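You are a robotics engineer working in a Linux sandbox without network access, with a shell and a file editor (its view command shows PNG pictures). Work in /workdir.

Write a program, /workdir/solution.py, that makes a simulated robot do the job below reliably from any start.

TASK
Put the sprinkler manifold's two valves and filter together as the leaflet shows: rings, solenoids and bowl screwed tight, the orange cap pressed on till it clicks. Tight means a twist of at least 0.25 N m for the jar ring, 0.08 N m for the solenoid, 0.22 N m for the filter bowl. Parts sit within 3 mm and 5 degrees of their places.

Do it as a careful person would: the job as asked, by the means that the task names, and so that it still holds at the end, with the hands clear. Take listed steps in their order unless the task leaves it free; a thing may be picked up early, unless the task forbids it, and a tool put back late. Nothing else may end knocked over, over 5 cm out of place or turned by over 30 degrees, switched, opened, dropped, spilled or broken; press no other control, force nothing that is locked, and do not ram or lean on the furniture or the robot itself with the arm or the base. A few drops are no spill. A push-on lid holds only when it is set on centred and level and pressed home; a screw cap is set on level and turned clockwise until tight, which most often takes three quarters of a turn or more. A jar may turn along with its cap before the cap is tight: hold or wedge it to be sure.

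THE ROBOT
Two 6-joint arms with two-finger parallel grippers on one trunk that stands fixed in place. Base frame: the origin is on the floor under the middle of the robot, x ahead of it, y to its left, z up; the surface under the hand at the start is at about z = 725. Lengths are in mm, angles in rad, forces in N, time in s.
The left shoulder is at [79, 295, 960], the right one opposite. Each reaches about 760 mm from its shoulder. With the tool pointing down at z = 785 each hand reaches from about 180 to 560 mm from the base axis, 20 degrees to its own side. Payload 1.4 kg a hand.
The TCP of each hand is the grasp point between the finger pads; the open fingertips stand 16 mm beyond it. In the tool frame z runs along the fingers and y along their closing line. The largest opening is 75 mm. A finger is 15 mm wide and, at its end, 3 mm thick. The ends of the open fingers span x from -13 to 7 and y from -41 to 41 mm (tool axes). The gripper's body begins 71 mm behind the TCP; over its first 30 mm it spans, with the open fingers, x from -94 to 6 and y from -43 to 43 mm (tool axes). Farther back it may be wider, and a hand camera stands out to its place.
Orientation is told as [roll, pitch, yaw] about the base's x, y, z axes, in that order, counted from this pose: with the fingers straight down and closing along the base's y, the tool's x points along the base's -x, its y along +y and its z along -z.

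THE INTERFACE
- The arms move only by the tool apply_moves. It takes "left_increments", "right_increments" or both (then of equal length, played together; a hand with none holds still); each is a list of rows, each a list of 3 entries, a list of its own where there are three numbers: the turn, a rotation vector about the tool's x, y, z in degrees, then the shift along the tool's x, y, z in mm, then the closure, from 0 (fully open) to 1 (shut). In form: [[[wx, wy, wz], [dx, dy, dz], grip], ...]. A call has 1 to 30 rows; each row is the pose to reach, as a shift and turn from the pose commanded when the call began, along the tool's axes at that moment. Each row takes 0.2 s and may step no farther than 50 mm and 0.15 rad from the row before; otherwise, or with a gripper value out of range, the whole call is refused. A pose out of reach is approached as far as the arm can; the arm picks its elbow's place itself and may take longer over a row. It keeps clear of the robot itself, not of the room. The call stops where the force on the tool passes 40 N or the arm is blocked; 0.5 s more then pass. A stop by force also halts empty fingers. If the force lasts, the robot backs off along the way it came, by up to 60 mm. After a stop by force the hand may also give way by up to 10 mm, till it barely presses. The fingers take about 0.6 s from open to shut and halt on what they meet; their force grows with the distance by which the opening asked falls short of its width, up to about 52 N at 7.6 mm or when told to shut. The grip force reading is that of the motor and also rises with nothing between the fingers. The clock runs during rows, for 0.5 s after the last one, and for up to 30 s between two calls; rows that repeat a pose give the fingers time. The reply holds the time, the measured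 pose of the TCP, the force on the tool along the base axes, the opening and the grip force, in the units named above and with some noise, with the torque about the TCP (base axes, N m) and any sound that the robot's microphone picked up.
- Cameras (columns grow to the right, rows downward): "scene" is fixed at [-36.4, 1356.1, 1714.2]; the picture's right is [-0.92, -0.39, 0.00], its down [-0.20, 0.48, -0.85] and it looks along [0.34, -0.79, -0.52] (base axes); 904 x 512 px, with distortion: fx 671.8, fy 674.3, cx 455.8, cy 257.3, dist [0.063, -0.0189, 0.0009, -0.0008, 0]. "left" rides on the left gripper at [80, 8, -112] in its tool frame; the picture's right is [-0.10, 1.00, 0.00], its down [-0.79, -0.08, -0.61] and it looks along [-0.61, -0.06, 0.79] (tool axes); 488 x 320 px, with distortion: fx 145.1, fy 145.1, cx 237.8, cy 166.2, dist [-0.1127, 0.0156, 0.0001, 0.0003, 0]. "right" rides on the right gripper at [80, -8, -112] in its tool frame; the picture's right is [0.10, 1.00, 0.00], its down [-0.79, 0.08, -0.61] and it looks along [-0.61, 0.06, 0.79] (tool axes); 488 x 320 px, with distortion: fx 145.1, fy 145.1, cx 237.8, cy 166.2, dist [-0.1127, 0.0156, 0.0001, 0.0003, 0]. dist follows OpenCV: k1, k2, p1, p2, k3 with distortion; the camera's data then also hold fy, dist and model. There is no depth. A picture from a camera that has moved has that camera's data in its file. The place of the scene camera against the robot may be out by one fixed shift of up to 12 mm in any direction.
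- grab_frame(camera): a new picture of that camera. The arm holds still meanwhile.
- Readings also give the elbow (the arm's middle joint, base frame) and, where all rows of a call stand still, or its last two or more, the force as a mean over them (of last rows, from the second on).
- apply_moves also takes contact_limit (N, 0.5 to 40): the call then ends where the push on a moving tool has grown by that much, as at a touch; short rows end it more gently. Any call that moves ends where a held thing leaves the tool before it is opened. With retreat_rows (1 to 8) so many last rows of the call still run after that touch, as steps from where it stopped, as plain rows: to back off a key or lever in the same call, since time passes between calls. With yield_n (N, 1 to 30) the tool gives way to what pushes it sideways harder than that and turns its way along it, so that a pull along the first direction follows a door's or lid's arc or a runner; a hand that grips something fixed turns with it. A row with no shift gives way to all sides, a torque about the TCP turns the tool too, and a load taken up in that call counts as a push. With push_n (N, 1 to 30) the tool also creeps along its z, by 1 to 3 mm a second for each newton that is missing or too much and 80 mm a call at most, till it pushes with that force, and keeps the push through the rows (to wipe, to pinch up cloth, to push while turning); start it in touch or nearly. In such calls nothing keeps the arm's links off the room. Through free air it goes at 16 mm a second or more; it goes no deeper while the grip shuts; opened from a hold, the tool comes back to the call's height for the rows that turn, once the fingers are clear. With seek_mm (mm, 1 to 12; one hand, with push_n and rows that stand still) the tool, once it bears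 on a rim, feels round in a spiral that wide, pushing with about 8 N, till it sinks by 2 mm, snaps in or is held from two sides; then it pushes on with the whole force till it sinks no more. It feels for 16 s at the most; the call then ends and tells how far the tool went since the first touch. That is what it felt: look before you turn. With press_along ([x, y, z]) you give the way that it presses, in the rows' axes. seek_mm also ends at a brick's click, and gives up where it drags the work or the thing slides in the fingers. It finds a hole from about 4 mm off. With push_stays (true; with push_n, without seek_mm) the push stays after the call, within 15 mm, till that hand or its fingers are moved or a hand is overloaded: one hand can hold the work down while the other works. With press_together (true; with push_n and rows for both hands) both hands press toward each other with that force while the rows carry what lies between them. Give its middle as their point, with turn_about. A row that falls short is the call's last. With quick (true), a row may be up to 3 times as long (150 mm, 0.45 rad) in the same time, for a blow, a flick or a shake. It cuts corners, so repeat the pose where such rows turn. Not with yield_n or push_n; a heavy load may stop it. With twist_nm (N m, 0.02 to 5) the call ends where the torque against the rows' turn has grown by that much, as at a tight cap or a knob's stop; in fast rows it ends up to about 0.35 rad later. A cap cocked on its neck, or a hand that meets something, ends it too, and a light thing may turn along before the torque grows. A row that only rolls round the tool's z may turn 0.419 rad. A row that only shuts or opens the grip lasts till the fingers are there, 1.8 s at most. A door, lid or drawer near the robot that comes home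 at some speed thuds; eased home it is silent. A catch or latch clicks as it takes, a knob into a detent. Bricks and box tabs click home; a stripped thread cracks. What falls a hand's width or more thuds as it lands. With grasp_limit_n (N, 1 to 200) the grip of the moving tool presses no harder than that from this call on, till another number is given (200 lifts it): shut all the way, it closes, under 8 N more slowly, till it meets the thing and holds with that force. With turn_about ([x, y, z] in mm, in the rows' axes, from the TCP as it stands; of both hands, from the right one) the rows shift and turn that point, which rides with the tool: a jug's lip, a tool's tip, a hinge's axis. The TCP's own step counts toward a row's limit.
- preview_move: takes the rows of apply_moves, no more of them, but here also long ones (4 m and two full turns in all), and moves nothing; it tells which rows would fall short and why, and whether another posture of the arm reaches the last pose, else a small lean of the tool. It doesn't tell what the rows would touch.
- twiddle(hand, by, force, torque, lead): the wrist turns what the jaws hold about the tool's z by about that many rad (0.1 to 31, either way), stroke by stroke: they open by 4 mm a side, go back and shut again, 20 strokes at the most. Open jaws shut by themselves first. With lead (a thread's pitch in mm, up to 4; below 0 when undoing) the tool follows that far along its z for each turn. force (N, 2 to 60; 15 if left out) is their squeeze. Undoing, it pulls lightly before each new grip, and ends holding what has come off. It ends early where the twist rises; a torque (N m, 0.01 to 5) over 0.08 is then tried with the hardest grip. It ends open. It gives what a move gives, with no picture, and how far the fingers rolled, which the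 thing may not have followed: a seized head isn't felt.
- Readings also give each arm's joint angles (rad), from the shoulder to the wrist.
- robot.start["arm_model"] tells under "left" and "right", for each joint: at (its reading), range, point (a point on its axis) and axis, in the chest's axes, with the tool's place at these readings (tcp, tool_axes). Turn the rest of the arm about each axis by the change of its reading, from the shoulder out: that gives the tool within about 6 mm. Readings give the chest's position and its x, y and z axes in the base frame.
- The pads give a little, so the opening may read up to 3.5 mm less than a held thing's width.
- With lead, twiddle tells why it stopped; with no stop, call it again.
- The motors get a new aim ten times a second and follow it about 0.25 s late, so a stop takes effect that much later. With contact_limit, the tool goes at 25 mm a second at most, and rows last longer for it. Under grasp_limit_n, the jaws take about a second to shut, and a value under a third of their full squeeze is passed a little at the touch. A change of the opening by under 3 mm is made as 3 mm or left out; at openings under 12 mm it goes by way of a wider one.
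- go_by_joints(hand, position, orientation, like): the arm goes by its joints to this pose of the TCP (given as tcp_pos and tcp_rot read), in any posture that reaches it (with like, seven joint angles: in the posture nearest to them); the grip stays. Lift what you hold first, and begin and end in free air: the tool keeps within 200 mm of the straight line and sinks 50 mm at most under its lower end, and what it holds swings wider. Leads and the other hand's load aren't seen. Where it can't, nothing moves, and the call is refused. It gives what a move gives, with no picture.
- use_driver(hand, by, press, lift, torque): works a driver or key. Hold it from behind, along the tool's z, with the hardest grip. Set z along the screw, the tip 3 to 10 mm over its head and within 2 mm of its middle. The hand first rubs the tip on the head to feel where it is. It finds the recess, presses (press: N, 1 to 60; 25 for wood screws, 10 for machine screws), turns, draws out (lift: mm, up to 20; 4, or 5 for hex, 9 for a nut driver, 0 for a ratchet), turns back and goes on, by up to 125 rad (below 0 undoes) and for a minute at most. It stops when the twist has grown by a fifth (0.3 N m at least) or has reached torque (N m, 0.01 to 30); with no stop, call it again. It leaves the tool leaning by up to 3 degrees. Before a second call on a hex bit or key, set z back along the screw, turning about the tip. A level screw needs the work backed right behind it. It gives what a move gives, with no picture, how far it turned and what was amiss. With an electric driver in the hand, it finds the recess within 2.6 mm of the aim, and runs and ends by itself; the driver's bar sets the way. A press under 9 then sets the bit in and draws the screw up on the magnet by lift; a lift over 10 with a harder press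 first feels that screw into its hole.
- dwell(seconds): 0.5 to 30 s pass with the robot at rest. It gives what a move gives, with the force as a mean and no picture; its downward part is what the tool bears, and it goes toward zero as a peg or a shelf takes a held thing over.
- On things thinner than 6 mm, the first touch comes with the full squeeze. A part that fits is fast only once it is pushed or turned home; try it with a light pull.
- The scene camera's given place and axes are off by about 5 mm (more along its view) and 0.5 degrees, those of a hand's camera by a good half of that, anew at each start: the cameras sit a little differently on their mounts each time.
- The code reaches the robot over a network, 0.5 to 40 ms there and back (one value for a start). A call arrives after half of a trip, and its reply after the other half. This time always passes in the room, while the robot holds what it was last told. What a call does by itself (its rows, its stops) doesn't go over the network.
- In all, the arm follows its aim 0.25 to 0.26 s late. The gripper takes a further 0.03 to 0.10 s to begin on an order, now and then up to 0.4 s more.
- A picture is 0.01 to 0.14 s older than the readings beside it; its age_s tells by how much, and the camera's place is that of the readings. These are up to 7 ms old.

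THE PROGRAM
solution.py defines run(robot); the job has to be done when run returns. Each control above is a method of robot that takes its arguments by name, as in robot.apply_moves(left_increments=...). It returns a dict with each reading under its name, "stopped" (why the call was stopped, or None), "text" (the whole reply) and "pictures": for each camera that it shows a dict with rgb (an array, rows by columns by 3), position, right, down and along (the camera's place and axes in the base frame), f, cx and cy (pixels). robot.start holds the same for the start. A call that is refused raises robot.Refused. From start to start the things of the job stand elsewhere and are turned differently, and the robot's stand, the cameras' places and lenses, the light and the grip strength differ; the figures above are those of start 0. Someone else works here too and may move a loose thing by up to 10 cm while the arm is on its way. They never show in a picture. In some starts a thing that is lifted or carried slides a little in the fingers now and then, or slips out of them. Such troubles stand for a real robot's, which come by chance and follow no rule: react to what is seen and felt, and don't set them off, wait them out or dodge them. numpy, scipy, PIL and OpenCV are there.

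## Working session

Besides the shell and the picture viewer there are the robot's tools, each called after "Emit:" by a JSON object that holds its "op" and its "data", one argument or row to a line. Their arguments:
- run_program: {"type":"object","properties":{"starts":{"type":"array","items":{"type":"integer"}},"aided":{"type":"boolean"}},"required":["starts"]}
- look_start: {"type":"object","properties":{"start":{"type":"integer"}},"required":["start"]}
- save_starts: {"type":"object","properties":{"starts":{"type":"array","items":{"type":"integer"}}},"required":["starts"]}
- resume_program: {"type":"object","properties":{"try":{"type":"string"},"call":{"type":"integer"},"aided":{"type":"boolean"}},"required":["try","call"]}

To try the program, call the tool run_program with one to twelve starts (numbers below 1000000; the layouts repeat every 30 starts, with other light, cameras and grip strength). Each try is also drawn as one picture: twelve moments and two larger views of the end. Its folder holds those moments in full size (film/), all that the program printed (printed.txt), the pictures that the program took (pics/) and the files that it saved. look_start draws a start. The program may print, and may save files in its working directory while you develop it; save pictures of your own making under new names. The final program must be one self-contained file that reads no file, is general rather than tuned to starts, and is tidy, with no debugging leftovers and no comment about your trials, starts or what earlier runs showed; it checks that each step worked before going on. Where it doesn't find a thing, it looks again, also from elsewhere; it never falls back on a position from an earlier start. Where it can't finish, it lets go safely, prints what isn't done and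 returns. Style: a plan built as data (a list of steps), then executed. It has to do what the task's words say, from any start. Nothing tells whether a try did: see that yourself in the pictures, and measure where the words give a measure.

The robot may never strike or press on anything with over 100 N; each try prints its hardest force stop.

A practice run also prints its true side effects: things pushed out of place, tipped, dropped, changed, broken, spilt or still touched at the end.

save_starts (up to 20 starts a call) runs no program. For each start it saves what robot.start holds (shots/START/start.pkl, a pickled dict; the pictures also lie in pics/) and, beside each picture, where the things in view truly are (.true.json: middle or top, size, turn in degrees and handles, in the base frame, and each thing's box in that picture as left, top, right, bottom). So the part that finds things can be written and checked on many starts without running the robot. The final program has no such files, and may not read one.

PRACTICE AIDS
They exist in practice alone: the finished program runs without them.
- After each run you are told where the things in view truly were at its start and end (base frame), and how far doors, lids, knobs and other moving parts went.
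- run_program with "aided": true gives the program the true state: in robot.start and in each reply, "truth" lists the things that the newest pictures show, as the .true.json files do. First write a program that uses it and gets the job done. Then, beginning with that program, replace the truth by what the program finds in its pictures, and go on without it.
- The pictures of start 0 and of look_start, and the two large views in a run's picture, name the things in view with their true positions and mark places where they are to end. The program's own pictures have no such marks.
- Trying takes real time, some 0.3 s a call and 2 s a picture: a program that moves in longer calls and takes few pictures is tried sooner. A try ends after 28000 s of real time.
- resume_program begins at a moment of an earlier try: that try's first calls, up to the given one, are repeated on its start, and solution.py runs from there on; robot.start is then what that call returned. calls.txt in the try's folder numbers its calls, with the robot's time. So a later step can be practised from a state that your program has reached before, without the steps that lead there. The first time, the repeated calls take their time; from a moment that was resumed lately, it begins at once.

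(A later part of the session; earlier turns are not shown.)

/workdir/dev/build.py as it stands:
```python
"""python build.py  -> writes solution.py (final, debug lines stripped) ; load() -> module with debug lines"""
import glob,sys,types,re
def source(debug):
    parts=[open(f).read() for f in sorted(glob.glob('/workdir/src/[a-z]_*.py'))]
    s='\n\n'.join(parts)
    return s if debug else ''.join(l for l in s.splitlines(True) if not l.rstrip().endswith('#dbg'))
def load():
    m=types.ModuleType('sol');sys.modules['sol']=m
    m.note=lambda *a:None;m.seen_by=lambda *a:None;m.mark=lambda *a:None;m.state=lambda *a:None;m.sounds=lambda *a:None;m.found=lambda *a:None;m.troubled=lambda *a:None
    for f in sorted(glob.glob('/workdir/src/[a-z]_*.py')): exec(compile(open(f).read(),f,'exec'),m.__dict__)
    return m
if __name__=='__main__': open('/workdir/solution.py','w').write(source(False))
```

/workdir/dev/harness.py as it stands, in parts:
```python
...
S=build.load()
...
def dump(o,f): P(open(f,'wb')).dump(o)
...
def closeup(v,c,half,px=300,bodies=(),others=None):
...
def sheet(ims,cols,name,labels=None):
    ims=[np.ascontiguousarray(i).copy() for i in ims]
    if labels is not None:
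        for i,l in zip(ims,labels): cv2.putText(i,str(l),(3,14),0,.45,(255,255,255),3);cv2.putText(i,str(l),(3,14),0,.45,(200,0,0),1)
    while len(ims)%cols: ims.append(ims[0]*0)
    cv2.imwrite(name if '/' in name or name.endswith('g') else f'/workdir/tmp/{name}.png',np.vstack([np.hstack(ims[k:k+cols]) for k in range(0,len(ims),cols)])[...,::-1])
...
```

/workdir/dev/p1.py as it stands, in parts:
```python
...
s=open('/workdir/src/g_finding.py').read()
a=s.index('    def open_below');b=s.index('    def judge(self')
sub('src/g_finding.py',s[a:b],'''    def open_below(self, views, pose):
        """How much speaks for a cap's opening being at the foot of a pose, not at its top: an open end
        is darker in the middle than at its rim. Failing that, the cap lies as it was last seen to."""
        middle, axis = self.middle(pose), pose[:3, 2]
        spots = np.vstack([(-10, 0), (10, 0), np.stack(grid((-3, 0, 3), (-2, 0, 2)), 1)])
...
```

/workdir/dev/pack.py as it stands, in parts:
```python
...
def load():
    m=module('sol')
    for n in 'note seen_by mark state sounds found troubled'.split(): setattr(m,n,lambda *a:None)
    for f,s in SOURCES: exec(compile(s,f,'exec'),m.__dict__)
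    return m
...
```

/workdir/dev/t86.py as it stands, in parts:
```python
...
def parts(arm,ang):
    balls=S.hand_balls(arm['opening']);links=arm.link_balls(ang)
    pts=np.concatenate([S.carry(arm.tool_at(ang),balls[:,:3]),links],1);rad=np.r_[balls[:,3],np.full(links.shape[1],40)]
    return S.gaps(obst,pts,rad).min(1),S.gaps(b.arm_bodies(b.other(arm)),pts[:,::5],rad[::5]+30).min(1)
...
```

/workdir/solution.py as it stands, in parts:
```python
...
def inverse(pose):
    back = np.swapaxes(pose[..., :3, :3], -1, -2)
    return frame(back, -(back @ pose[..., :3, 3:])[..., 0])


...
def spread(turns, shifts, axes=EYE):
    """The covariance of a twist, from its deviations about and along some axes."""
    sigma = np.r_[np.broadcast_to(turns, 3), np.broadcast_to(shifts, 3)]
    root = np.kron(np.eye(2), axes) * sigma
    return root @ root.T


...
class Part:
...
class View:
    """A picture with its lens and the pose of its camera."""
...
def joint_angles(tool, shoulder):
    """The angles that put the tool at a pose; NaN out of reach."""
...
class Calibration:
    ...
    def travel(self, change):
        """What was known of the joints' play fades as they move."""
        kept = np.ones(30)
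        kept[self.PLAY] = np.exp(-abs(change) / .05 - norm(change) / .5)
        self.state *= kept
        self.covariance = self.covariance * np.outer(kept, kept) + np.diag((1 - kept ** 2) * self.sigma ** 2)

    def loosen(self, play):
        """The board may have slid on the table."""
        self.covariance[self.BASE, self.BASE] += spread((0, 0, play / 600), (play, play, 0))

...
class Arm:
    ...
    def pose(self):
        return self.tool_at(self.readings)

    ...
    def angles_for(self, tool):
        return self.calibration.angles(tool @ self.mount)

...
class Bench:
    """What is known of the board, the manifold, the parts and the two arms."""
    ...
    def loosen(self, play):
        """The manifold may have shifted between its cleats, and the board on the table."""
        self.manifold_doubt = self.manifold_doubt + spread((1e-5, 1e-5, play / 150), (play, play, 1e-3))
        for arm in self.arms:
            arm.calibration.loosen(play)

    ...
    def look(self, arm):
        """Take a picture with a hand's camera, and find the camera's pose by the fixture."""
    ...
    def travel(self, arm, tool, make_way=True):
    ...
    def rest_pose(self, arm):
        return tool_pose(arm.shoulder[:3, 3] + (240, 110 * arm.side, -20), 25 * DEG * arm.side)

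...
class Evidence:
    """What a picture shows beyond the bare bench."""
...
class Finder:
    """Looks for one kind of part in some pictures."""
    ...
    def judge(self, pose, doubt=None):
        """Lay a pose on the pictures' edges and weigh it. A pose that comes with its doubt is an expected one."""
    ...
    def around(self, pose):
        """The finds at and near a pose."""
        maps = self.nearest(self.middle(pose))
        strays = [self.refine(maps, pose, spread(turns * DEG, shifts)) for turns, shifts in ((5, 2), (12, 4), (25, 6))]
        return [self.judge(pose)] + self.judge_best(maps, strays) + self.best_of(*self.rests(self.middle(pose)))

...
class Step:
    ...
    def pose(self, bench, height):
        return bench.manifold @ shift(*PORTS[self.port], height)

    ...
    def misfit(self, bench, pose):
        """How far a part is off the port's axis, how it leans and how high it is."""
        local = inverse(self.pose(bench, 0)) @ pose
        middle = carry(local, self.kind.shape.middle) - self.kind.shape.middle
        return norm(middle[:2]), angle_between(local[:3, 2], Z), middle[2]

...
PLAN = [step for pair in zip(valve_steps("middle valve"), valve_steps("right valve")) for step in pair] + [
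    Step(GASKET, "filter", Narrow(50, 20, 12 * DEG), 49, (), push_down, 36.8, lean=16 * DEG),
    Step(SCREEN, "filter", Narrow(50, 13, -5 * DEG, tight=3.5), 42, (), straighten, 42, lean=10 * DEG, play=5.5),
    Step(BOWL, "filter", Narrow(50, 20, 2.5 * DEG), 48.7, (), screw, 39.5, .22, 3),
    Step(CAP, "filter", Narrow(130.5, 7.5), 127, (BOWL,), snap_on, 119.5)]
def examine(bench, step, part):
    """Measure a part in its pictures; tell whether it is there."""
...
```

```bash
cd /workdir; cmp solution.py tmp/clean_v12.py && echo restored; cp -r src tmp/src_v12; cd dev; cat > t108.py <<'E'
from harness import *
import glob
D='/workdir/runs/039_start166';G=[int(l.split()[0]) for l in open(D+'/calls.txt') if 'grab_frame' in l]
F=dict(zip(G,[f for n,f in sorted((int(os.path.basename(f).split('_')[0]),f) for f in glob.glob(D+'/pics/*.png')) if n]))
def pic(f): return dict(json.load(open(f[:-3]+'json')),rgb=cv2.imread(f)[...,::-1].copy())
class Fake:
    start=pickle.load(open('/workdir/shots/16/start.pkl','rb'))
    def grab_frame(s,camera): return {'pictures':{camera:s.p}}
R=Fake();b=S.Bench(R);b.surveyed=True
def at(n):
    f=F[n];arm=b.arms['right' in f];R.p=pic(f);T=S.View(R.p).pose@S.inverse(arm.mount);a=S.joint_angles(T,arm.shoulder)
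    arm.calibration.travel(a-arm.readings);arm.readings=a;v=b.look(arm);return v
for n in G[:14]: at(n)
for st in S.PLAN[:9]+S.PLAN[10:11]: b.parts.append(S.Part(st.kind,st.pose(b,st.home or st.rest),st.port))
step=S.PLAN[9];park=b.arms[0].angles_for(b.rest_pose(b.arms[0]))
print([n for n in G if 535<n<600],[n for n in G if 775<n<810])
ims=[]
for ns in ((790,792),tuple(n for n in G if 560<n<572)[-2:]):
    b.loosen(1.5);b.arms[0].readings=park;V=[at(n) for n in ns];print(ns,[v.trusted for v in V])
    part=S.Part(S.PLUNGER,step.pose(b,step.rest),handled=True,seated=True,views=V);b.parts.append(part)
    dump(dict(b=b,part=part),f'../tmp/lean{ns[0]}.pkl')
    Fd=S.Finder(b,part.kind,[S.Evidence(v,b,(part,)) for v in V],(part,))
    for x in Fd.around(part.pose): print(' around',np.round(np.array(step.misfit(b,x.pose))*[1,57,1],1),round(x.quality,2),round(x.share,2),round(x.worth,3),x.likely)
    for h in np.arange(step.home or step.rest,step.rest+4,3):
        x=Fd.judge(step.pose(b,h),S.spread(2.5*S.DEG,(.8,.8,1.5)));print(' seat',h,np.round(np.array(step.misfit(b,x.pose))*[1,57,1],1),round(x.quality,2),round(x.share,2),round(x.worth,3),x.likely)
    print(S.examine(b,step,part),np.round(np.array(step.misfit(b,part.pose))*[1,57,1],1))
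    for v in V: ims+=[closeup(v,step.pose(b,92)[:3,3],30,300),closeup(v,step.pose(b,92)[:3,3],30,300,[part.body])]
    b.parts.remove(part)
sheet(ims,4,'/workdir/tmp/a.jpg')
E
python t108.py
```

```text
restored
[537, 539, 542, 545, 549, 550, 554, 555, 569, 570, 573, 575, 578, 582, 586, 587, 591, 592, 599] [783, 790, 792, 794, 796, 799, 802, 806, 807]
(790, 792) [np.True_, np.True_]
 around [ 0.7  4.  79.8] 0.05 0.5 0.0 True
 around [ 1.   6.4 79.7] 0.05 0.53 6.079 True
 around [ 1.2 15.8 82.9] 0.09 0.47 10.571 True
 around [ 0.7 16.4 83.2] 0.09 0.45 9.888 True
 around [ 1.6  7.6 83.8] 0.06 0.55 14.361 True
 around [ 1.5  5.8 88.2] 0.05 0.46 5.872 False
 seat 77.2 [ 0.6  3.1 79.9] 0.05 0.49 13.144 False
 seat 80.2 [ 0.7  3.2 80. ] 0.05 0.49 13.485 True
True [ 0.7  3.2 80. ]
(569, 570) [np.True_, np.True_]
 around [ 0.3  1.2 75.7] -0.03 0.56 0.0 False
 around [15.7 31.2 75.5] 0.06 0.29 0.53 False
 around [19.6 29.1 70.1] 0.11 0.53 1.62 True
 around [18.   3.7 72.3] 0.1 0.33 0.937 False
 around [19.6 12.8 68.4] 0.1 0.44 1.957 True
 seat 77.2 [ 0.2  1.  75.7] -0.03 0.55 2.708 False
 seat 80.2 [ 0.1  1.3 79.8] -0.03 0.54 2.618 False
True [ 0.2  1.  75.7]
```

View /workdir/tmp/a.jpg

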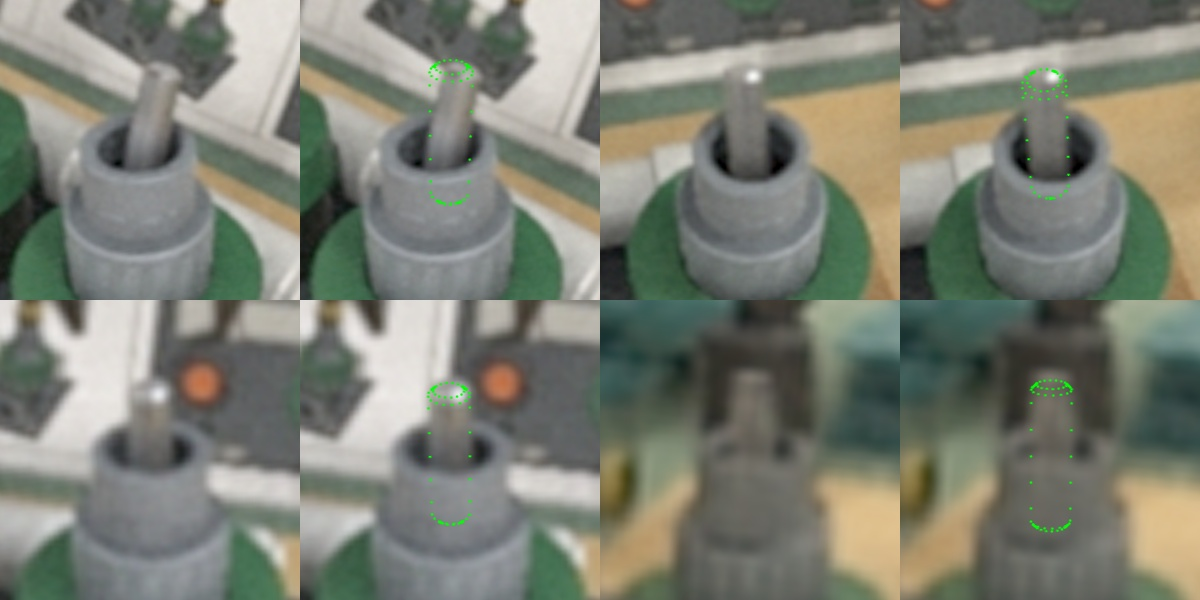

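```bash
cd /workdir; cmp solution.py tmp/clean_v12.py && echo same; wc -l solution.py src/*.py; diff -rq src tmp/src_v12 && echo src same; ls runs | tail -5
```

```text
same
  2653 solution.py
   126 src/a_geometry.py
   146 src/b_shapes.py
   138 src/c_model.py
   162 src/d_vision.py
   324 src/e_arm.py
   317 src/f_bench.py
   308 src/g_finding.py
   289 src/h_plan.py
   198 src/i_skills.py
   437 src/j_fitting.py
   221 src/k_job.py
  5319 total
src same
039_start171
039_start175
039_start176
039_start177
040_start167
```

```bash
cd /workdir; cat src/h_plan.py
```

```text
# ---------------------------------------------------------------- planning grips and regrips

ROLLS = np.arange(36) * 10 * DEG
CORNERS = np.array([(6.5, 0, 16), (-6, 0, 16), (-94, 43, -69), (-94, -43, -69), (6, 45, -48), (6, -45, -48),
                    (105, 22, -105), (105, -22, -105), (-80, 0, -115)])


def open_width(radius):
    return min(2 * radius + 13, FULL_OPENING)


def band_grips(kind):
    """Grips across a part's round bands: the tool's pose on the part, half the width held and a cost."""
    for (radius, low, high), tilt, beyond in product(kind.bands, np.arange(-180, 180, 5) * DEG, (3.5, 7, 11, 16)):
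        # The fingertips reach that far beyond the part's axis.
        beyond = min(beyond, radius - .9) if beyond < 4 else beyond
        tool, forward = tool_pose(np.zeros(3), 0., tilt), 1 if tilt >= 0 else -1
        tips = carry(tool, CORNERS[:2])
        heights = np.arange(low - 10, high + 10, max((high - low) / 25, .5)) - tips[:, 2].mean()
        tools = shift(forward * (beyond - (forward * tips[:, 0]).max()), 0, heights) @ tool
        line = np.arange(low + .125, high, .25)
        x, _, z = np.moveaxis(carry(inverse(tools), np.outer(line, Z)), -1, 0)
        inset = np.minimum.reduce([16 - z, 6.5 - x, x + 9, (x - np.interp(z, *FINGER.T[:2])) * .7, z + 15])
        touch = np.clip(inset / 4, 0, 1)
        length = touch.sum(1) / 4 + 1e-6
        balls = hand_balls(2 * radius)
        points = carry(tools, balls[:, :3])
        margin = (kind.shape.distance(points, radius + .5) - balls[:, 3]).min(1)
        good = np.flatnonzero((margin > 1.2) & (kind.shape.distance(points) - balls[:, 3] > -.2).all(1)
                              & (length > min(2.4, .15 * (high - low))))
        cost = (8 / np.clip(length, 1.5, 18) + abs(touch @ line / (4 * length) - kind.length / 2) / 60
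                + 4 / np.clip(inset.max(1), 1.5, 7) + 3 / np.clip(margin, 1.2, 5))
        if len(good):
            for i in sorted({good[cost[good].argmin()], *good[np.linspace(0, len(good) - 1, 5).round().astype(int)]}):
                yield tools[i], radius, cost[i]


def tips_at(place, tilt):
    """The tool's pose with the lowest stretch of the fingertips just above a place."""
    tool = tool_pose(np.zeros(3), 0., tilt)
    low, high = sorted(carry(tool, CORNERS[:2]), key=lambda corner: corner[2])
    return moved(tool, place - low - (high - low) * [1, 1, 0] * np.interp(abs(tilt), (0, 30 * DEG), (.5, .12)))


def wall_grips(kind):
    """A soft ring stays round when it is held by its wall."""
    half = np.ptp(kind.shape.corners[:, 0]) / 2
    for tilt, side in product(np.arange(-20, 61, 5) * DEG, (1, -1)):
        yield tips_at((0, side * (kind.radius - half), .7), tilt), half, 2 * abs(tilt)


def pinches(kind):
    """Grips across a soft ring, with the fingers reaching well below it."""
    for tilt in np.arange(-30, 41, 5) * DEG:
        yield tips_at((0, 0, -6.8), tilt), kind.radius, 3 * abs(tilt - 20 * DEG)


def end_grips(kind):
    """Grips on the two ends of a short part that lies along a wall."""
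    for side, aside, beyond in product((1, -1), (-4, -2, 0, 2, 4), (1.5, 3, 5)):
        tool = frame(turn(X, side * 90 * DEG), kind.shape.middle) @ shift(-aside, 0, beyond - 16)
        yield tool, kind.length / 2, abs(aside) / 4 + 4 / beyond


class Grips:
    """The ways to hold a kind of part, but for the roll about its axis."""

    def __init__(self, grips):
        self.tools, self.radii, self.costs = (np.array(a) for a in zip(*grips))
        self.costs -= self.costs.min()
        # A slant about these axes lowers the edge near the hand or, held by the wall, the edge across from it.
        aside, ahead = np.sign(self.tools[:, 1:2, 3].round(3)), np.sign(self.tools[:, :1, 2])
        self.slant_axes = np.where(aside, aside * X, -ahead * Y)

    @staticmethod
    @cache
    def of(kind):
        return Grips(wall_grips(kind) if kind.soft else band_grips(kind))


def way_out(tools):
    """The direction in which open fingers leave a part: up and back, square to the closing line."""
    closing = tools[..., :3, 1]
    return unit(Z - closing * closing[..., 2:] - .5 * tools[..., :3, 2])


def reach_cost(angles):
    spare = slack(angles)
    return np.where(spare > .06, .06 / np.maximum(spare, .06) + .1 * norm(angles[..., 4:]) ** 2, np.inf)


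class Stance:
    """A pose of a part, with the cost of each grip and roll for each arm. The costs are first
    guessed from reach alone; those that matter are then checked against the obstacles."""

    def __init__(self, bench, grips, pose, obstacles, wanted=None, toll=0., sweep=0, slants=(0,), rise=22):
        self.bench, self.grips, self.pose, self.obstacles, self.toll = bench, grips, pose, obstacles, toll
        self.rolled = pose @ frame(turn(Z, ROLLS))
        self.costs = np.full((2, len(self.grips.costs), len(ROLLS)), np.inf, np.float32)
        self.checked = np.zeros(self.costs.shape[:2], bool)
        self.sweep, self.slants, self.rise = sweep, slants, rise
        for a, arm in enumerate(bench.arms):
            chosen = np.flatnonzero(np.ones(len(self.grips.costs)) if wanted is None else wanted[a])
            upward = np.einsum("rj,gjk->grk", self.rolled[:, 2], self.grips.tools[chosen])
            lowest = (upward[..., :3] @ CORNERS.T).min(-1) + upward[..., 3]
            g, r = np.nonzero((lowest > BOARD_TOP - BOARD_THICK + .3) & (upward[..., 2] < -.15))
            tools = np.array([self.tools(chosen[g], r, slant) for slant in slants])
            angles = arm.angles_for(tools)
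            needed, *wished = reach_cost(angles)
            self.costs[a, chosen[g], r] = (needed + np.minimum(sum(wished), 1.5) + 3 * tools[0, :, 2, 1] ** 2
                                           + arm.dislike(angles[0]))
        self.least = self.with_sweep(self.costs).min(-1)

    def tools(self, g, r, slant=0):
        grips = self.grips.tools[g]
        if slant and grips.size:
            grips = frame(Rotation.from_rotvec(slant * self.grips.slant_axes[g]).as_matrix()) @ grips
        return self.rolled[r] @ grips

    def with_sweep(self, costs):
        """A part that is to be screwed must also be free to turn clockwise for some way."""
        return np.max([np.roll(costs, k, -1) for k in range(self.sweep + 1)], 0)

    def check(self, a, g):
        arm, rolls = self.bench.arms[a], np.flatnonzero(np.isfinite(self.costs[a, g]))
        tools, radius = np.array([self.tools(g, rolls, slant) for slant in self.slants]), self.grips.radii[g]
        back = moved(tools[0], 25 * way_out(tools[0]))
        balls = np.vstack([hand_balls(open_width(radius)), finger_balls(2 * radius)])
        tips = balls[:, 2] > 5
        room = gaps(self.obstacles, carry(tools, balls[:, :3]), balls[:, 3], 10).min(0)
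        at_tips = room[:, tips].min(1)
        elsewhere = np.minimum(room[:, ~tips].min(1),
                               gaps(self.obstacles, carry(back, balls[:, :3]), balls[:, 3], 10).min(1))
        penalty = 1 / np.clip(at_tips, .1, 4) + 5 / np.maximum(elsewhere, .1) - .75
        spare = slack(arm.angles_for(np.array([back, moved(tools[0], self.rise * Z)]))).min(0)
        free = (at_tips > .3) & (elsewhere > 2) & (spare > .03)
        self.costs[a, g, rolls] += np.where(free, penalty, np.inf)
        self.least[a, g], self.checked[a, g] = self.with_sweep(self.costs[a, g]).min(), True

    def tool(self, a, g):
        return self.tools(g, self.with_sweep(self.costs[a, g]).argmin())

    def best(self, sweep):
        """The cheapest grip that is free to sweep so far: its cost and a leg that goes nowhere."""
        self.sweep = sweep
        self.least = self.with_sweep(self.costs).min(-1)
        while np.isfinite(self.least).any():
            costs = self.least + self.grips.costs
            a, g = np.unravel_index(costs.argmin(), costs.shape)
            if self.checked[a, g]:
                tool = self.tool(a, g)
                return costs[a, g], Leg(self.bench.arms[a], self.grips.radii[g], tool, tool, self.pose, True)
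            self.check(a, g)
        return np.inf, None


@dataclass
class Leg:
    """One carry of a part, with the tool's poses for taking it and for setting it down."""
    arm: Arm
    radius: float
    take: np.ndarray
    put: np.ndarray
    target: np.ndarray
    last: bool


def turned_over(kind, pose):
    return pose @ frame(turn(X, np.pi), Z * kind.length)


def resting_poses(kind):
    """The ways in which a part lies still on a level floor at the origin, standing first."""
    r, z = kind.shape.corners.T
    hull = cv2.convexHull(np.c_[r, z].astype(np.float32))[:, 0].astype(float)
    poses = [frame()]
    for a, b in zip(hull, np.roll(hull, -1, 0)):
        side, centre = unit(b - a), np.array([0, kind.length / 2]) - a
        if min(a[0], b[0]) > 0 and side[1] > .3 and 2 < centre @ side < norm(b - a) - 2:
            pose = frame(turn(Y, np.arctan2(side[1], side[0])))
            poses.append(lowered(kind, moved(pose, -carry(pose, kind.shape.middle))))
    return poses


def level_poses(kind):
    """The same, after the one on its head."""
    return [lowered(kind, turned_over(kind, frame()))] + resting_poses(kind)


def lowered(kind, pose, floor=0.):
    """The pose, moved up or down till the part touches a level floor."""
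    r, z = kind.shape.corners.T
    lowest = pose[2, 3] + (z * pose[2, 2] - r * norm(pose[2, :2])).min()
    return moved(pose, Z * (floor - lowest))


def free_spots(bench, part, count=9):
    """Level places on the table and the board, well apart, with room around them."""
    size = part.kind.shape.radius + 4
    x, y = grid(np.arange(-290, -50, 15.), np.arange(-300, 301, 15.))
    floors = np.where(x < -BOARD_HALF[0], -BOARD_THICK, 0)
    spots = carry(bench.board, np.c_[x, y, floors])
    things = bench.fixture(part)[1:] + bench.scenery(part)[1:]
    room = gaps(things, spots + 8 * Z, size, 50)
    spots = spots[(room > 8) & (abs(x + BOARD_HALF[0]) > size) & (spots[:, 0] > 280)]
    if not len(spots):
        return []
    worth = gaps(things, spots + 8 * Z, size, 50) - abs(spots[:, 1]) / 15
    chosen = []
    while len(chosen) < count and np.isfinite(worth).any():
        chosen.append(spots[worth.argmax()])
        worth[norm(spots - chosen[-1]) < 55] = -np.inf
    return chosen


def cheapest(layers):
    """The cheapest way through one stance of each layer: its cost and its legs (from, to, arm, grip)."""
    while True:
        grip_costs = layers[0][0].grips.costs
        totals, trail = np.zeros(len(layers[0])), []
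        for before, after in zip(layers, layers[1:]):
            leaving = np.array([s.least for s in before]) + totals[:, None, None]
            arriving = np.array([s.least + s.toll for s in after]) + leaving.min(0) + grip_costs
            totals = arriving.min((1, 2))
            trail.append((before, after, leaving.argmin(0), arriving))
        k, legs = totals.argmin(), []
        if not np.isfinite(totals[k]):
            return np.inf, None
        for before, after, source, arriving in reversed(trail):
            a, g = np.unravel_index(arriving[k].argmin(), arriving[k].shape)
            legs.insert(0, (before[source[a, g]], after[k], a, g))
            k = source[a, g]
        unchecked = [(s, a, g) for *ends, a, g in legs for s in ends if not s.checked[a, g]]
        if not unchecked:
            return totals.min(), legs
        for stance, a, g in unchecked:
            if not stance.checked[a, g]:
                stance.check(a, g)


def first_leg(bench, part, legs):
    note("plan", part.kind.name, [(bench.arms[a].hand, round(np.arctan2(s.grips.tools[g][0, 2], -s.grips.tools[g][2, 2]) / DEG), np.round(carry(s.grips.tools[g], 16 * Z)[2], 1).item(), np.round(t.pose[:3, 2:].T.ravel(), 1).tolist()) for s, t, a, g in legs])  #dbg
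    start, stop, a, g = legs[0]
    part.pose = start.pose
    return Leg(bench.arms[a], start.grips.radii[g], start.tool(a, g), stop.tool(a, g), stop.pose, len(legs) == 1)


def plan_leg(bench, part, goal, **demands):
    """The first leg of the best way to bring a part to its goal, by up to two places on the
    bench; None if there is no way."""
    kind, grips, obstacles = part.kind, Grips.of(part.kind), bench.obstacles(part)
    starts = [Stance(bench, grips, pose, obstacles)
              for pose in [part.pose] + [turned_over(kind, part.pose)] * kind.reversible]
    end = Stance(bench, grips, goal, obstacles, **demands)
    cost, legs = cheapest([starts, [end]])
    if cost > 6:
        wanted = np.isfinite(np.min([s.least for s in starts + [end]], 0))
        stops = []
        for spot in free_spots(bench, part):
            standing, *lying = resting_poses(kind)
            stops.append(Stance(bench, grips, moved(standing, spot), obstacles, wanted, 2))
            if abs(part.axis[2] - 1) > .3:
                leans = (0, -9 * DEG, 9 * DEG) if kind.length < 2 * kind.radius else (0,)
                for pose, lean, heading in product(lying, leans, np.arange(8) * 45 * DEG):
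                    pose = lowered(kind, frame(turn(Z, heading) @ turn(Y, lean)) @ pose)
                    stops.append(Stance(bench, grips, moved(pose, spot), obstacles, wanted, 2.5 + 6 * abs(lean)))
        for count in (1, 2):
            if stops and cost > 7 * count - 1:
                cost, legs = min((cost, legs), cheapest([starts] + [stops] * count + [[end]]), key=lambda c: c[0])
    return legs and first_leg(bench, part, legs)


def plan_aside(bench, part, grips):
    """A leg that takes a part, much as it lies, to a free place on the bench; None if there is no way."""
    obstacles = bench.obstacles(part)
    start = Stance(bench, grips, part.pose, obstacles)
    level = min(level_poses(part.kind), key=lambda pose: abs(pose[2, 2] - part.axis[2]))
    stops = [Stance(bench, grips, moved(frame(turn(Z, heading)) @ level, spot), obstacles, np.isfinite(start.least))
             for spot, heading in product(free_spots(bench, part, 5), np.arange(8) * 45 * DEG)]
    legs = stops and cheapest([[start], stops])[1]
    return replace(first_leg(bench, part, legs), last=False) if legs else None


def in_the_way(bench, part):
    """The loose parts without any one of which a part could be taken, the nearest first."""
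    for other in sorted(bench.parts, key=lambda other: norm(other.middle - part.middle)):
        if other is not part and not other.port and norm(other.middle - part.middle) < 200:
            if Stance(bench, Grips.of(part.kind), part.pose, bench.obstacles(part, other)).best(0)[1]:
                yield other
```

```bash
cd /workdir; cat src/k_job.py
```

```text
# ---------------------------------------------------------------- the job

def valve_steps(port):
    return [Step(DIAPHRAGM, port, Narrow(50, 21, -4 * DEG, 8), 35.3),
            Step(SPRING, port, Narrow(61.3, 5, 10 * DEG), 55, (DIAPHRAGM,)),
            Step(BONNET, port, Narrow(50, 21, -4 * DEG), 46.3),
            Step(RING, port, Narrow(74.6, 16.5, 5 * DEG, 15), 48, (BONNET,), screw, 39.5, .25, 3),
            Step(PLUNGER, port, Narrow(81.5, 4, hidden=True), 77.2, (BONNET,)),
            Step(SOLENOID, port, Narrow(107.2, 4), 88.3, (BONNET, PLUNGER), screw, 83.5, .08, 1.5)]


PLAN = [step for pair in zip(valve_steps("middle valve"), valve_steps("right valve")) for step in pair] + [
    Step(GASKET, "filter", Narrow(50, 20, 12 * DEG), 49, (), push_down, 36.8, lean=16 * DEG),
    Step(SCREEN, "filter", Narrow(50, 13, -5 * DEG, tight=3.5), 42, (), straighten, 42, lean=10 * DEG, play=5.5),
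    Step(BOWL, "filter", Narrow(50, 20, 2.5 * DEG), 48.7, (), screw, 39.5, .22, 3),
    Step(CAP, "filter", Narrow(130.5, 7.5), 127, (BOWL,), snap_on, 119.5)]


def examine(bench, step, part):
    """Measure a part in its pictures; tell whether it is there."""
    finder = Finder(bench, part.kind, [Evidence(view, bench, (part,)) for view in part.views], (part,))
    finds = finder.around(part.pose)
    near = part.kind is step.kind and step.misfit(bench, part.pose)[0] < 30
    for height in np.arange(step.home or step.rest, step.rest + 4, 3) if near else ():
        find = finder.judge(step.pose(bench, height), spread(2.5 * DEG, (.8, .8, 1.5)))
        if find.quality > -.2:
            # In its place a part shows little of its colours, so its outline has to speak for it.
            find.quality = max(find.quality, find.share - (.25 if part.seated else .38))
        finds.append(find)
    # It takes much more to believe that a part that was felt to go in lies somewhere else.
    best = max(finds, key=lambda find: find.worth / (1 + 5 * (part.seated and norm(finder.middle(find.pose) - part.middle) > 25)))
    found(bench, part, best, part.views, "examine", finds, step)  #dbg
    if part.handled and not near:
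        best = replace(best, quality=best.quality + .1, share=best.share + .04)
    if best.likely:
        part.pose = best.pose
    return best.likely


def locate(bench, step):
    """The part for a step, seen from close by. If it isn't where it was, it is sought near there
    and then all over the bench."""
    refuted, surveys = [], 0
    while len(refuted) < 12:
        loose = [part for part in bench.parts if part.kind is step.kind and not part.port]
        if bench.missing(step.kind) and surveys < (1 if loose else 4):
            search_bench(bench, refuted if surveys % 2 else ())
            bench.goodwill = min(bench.goodwill + .04 * bool(bench.missing(step.kind)), .12)
            surveys += 1
            continue
        if not loose:
            break
        part = min(loose, key=lambda part: min(step.misfit(bench, part.pose)[0], 35))
        if part.views and examine(bench, step, part) and step.is_placed(bench, part):
            return part
        part.views = bench.look_closely(part.middle)
        if examine(bench, step, part):
            return part
        bench.parts.remove(part)
        refuted.append(part)
        bench.goodwill = min(bench.goodwill + .04, .12)
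        if len(refuted) % 3:
            take_stock(bench, part.views, [step.kind], refuted)
    raise Missing(f"the {step.kind.name} is not to be found")


def put_in(bench, step, leg):
    """Set the held part in its place and let go of it; it keeps pictures of the result."""
    arm, part, insertion = leg.arm, leg.arm.part, Insertion(bench, step, leg.arm, leg.put)
    insertion.approach()
    if part.kind.soft:
        insertion.hook()
    elif step.narrow.hidden:
        insertion.feel()
    elif step.fasten is snap_on:
        insertion.dab()
    else:
        insertion.insert()
    if step.fasten is screw:
        for watcher in insertion.arms[1:]:
            bench.park(watcher)
        arm.through(arc(arm.aim, insertion.point, 0, 30 * DEG))
    let_go(arm)
    part.seated = True
    bench.loosen(.4)
    withdraw(bench, arm)
    part.views = [bench.look(each) for each in (insertion.arms[:1] if step.fasten is screw else insertion.arms)]


def bring(bench, step, part):
    """Carry a part to its place, or as far toward it as one grip allows."""
    leg = step.plan_leg(bench, part)
    if leg is None:
        return dislodge(bench, step, part)
    origin = part.pose
    take(bench, part, leg)
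    try:
        put_in(bench, step, leg) if leg.last else set_down(bench, leg)
    except Trouble as trouble:
        note("put back", trouble)  #dbg
        leg.arm.mishaps.append(leg.arm.readings)
        if leg.arm.part:
            put_back(bench, leg, origin)
        raise trouble


def dislodge(bench, step, part):
    """Do something about a part that cannot be taken as it lies."""
    if part.kind.soft and norm(part.middle - carry(bench.board, GASKET_STAND)) < 15:
        return unseat(bench, part)
    if part.kind.soft and step.misfit(bench, part.pose)[0] < 8:
        return push_down(bench, step, part)
    bench.parts.sort(key=lambda other: other is part)
    choices = [(part, Grips(end_grips(part.kind)))] if part.kind.length < 35 else []
    for thing, grips in chain(choices, ((other, Grips.of(other.kind)) for other in in_the_way(bench, part))):
        if thing is not part:
            thing.views = bench.look_closely(thing.middle)
        leg = (thing is part or examine(bench, step, thing)) and plan_aside(bench, thing, grips)
        if leg:
            take(bench, thing, leg)
            return set_down(bench, leg)
    raise Missed(f"no way to take the {part.kind.name}")


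def free_hands(bench):
    """Put down what is still held, open the fingers and draw the hands back from whatever they are at."""
    for arm in bench.arms:
        with suppress(Exception):
            if arm.part:
                pose = arm.pose @ arm.hold
                floor = bench.on_top(carry(pose, part_balls(arm.part.kind)[:, :3]))[:, 2].max()
                arm.straight(moved(arm.aim, (lowered(arm.part.kind, pose, floor) - pose)[:3, 3]), 8, contact_limit=12)
        with suppress(Exception):
            if arm.part:
                let_go(arm)
            elif arm.closure > 1 - (arm["opening"] - 2) / FULL_OPENING:
                arm.set_opening(open_width(arm["opening"] / 2 + 1))
            if bench.room(arm, arm.readings[None], bench.obstacles())[0] < 8 or arm.reply["stopped"]:
                withdraw(bench, arm)


def carry_out(bench, step):
    """Look at the part and make the next move with it, again and again, till the step is seen to be done."""
    idle, misses, lowest, last, bench.goodwill = 0, 0, np.inf, None, 0.
    for number in range(20):
        part = None
        try:
            part = locate(bench, step)
            height = step.misfit(bench, part.pose)[2]
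            note("STEP", part.kind.name, step.port, np.array(step.misfit(bench, part.pose)) * [1, 57.3, 1], idle)  #dbg
            if step.is_done(bench, part):
                part.pose, part.port, part.views = step.pose(bench, step.home or step.rest), step.port, []
                for arm in bench.arms:
                    arm.mishaps = arm.mishaps if not number else []
                return
            idle, lowest = (idle + 1, lowest) if height > lowest - 1 else (0, height)
            if step.fasten and step.is_placed(bench, part) and (idle < 2 or step.is_caught(height)):
                part.views = []
                step.fasten(bench, step, part)
            else:
                idle, lowest = 0, np.inf
                bring(bench, step, part)
        except Missing:
            raise
        except Exception as trouble:
            print(f"{step.kind.name}, {step.port}: {trouble}")
            troubled(bench, step, trouble)  #dbg
            last = trouble
            recover(bench, trouble, part)
            if isinstance(trouble, Blocked):
                raise
            misses += isinstance(trouble, Missed) and step.misfit(bench, part.pose)[0] > 30
            if misses > 2:
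                # It may have been something else that was taken for the part.
                misses = 0
                bench.parts.remove(part)
    raise Trouble(last or f"the {step.kind.name} does not stay in its place")


def recover(bench, trouble, part):
    """After a mishap, anything may have been moved."""
    bench.loosen(1.5)
    if isinstance(trouble, Slipped) and part:
        part.pose = frame(EYE, bench.on_top(part.middle[None])[0])
    for each in bench.parts:
        each.views = []
    for arm in bench.arms:
        arm.mishaps.append(arm.readings)
    free_hands(bench)


def reopen(bench, step):
    """Where a part does not go in, the step before it at that port is checked again."""
    earlier = [other for other in PLAN[:PLAN.index(step)] if other.port == step.port][-1:]
    for part in bench.parts:
        if earlier and part.port == step.port and part.kind is earlier[0].kind:
            part.port, part.corrections = None, 0
    return earlier


def run(robot):
    bench, steps, setbacks = Bench(robot), list(PLAN), 0
    try:
        search_bench(bench)
        while steps:
            try:
                carry_out(bench, steps[0])
                steps.pop(0)
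            except Blocked:
                setbacks += 1
                if setbacks > 12:
                    raise
                steps[:0] = reopen(bench, steps[0])
    except Exception as trouble:
        print(f"Given up: {trouble}. Not done:", "; ".join(f"{step.kind.name} ({step.port})" for step in steps))
    free_hands(bench)
    for arm in bench.arms:
        with suppress(Exception):
            bench.park(arm)
    if not steps:
        print("The valves and the filter are put together.")
```

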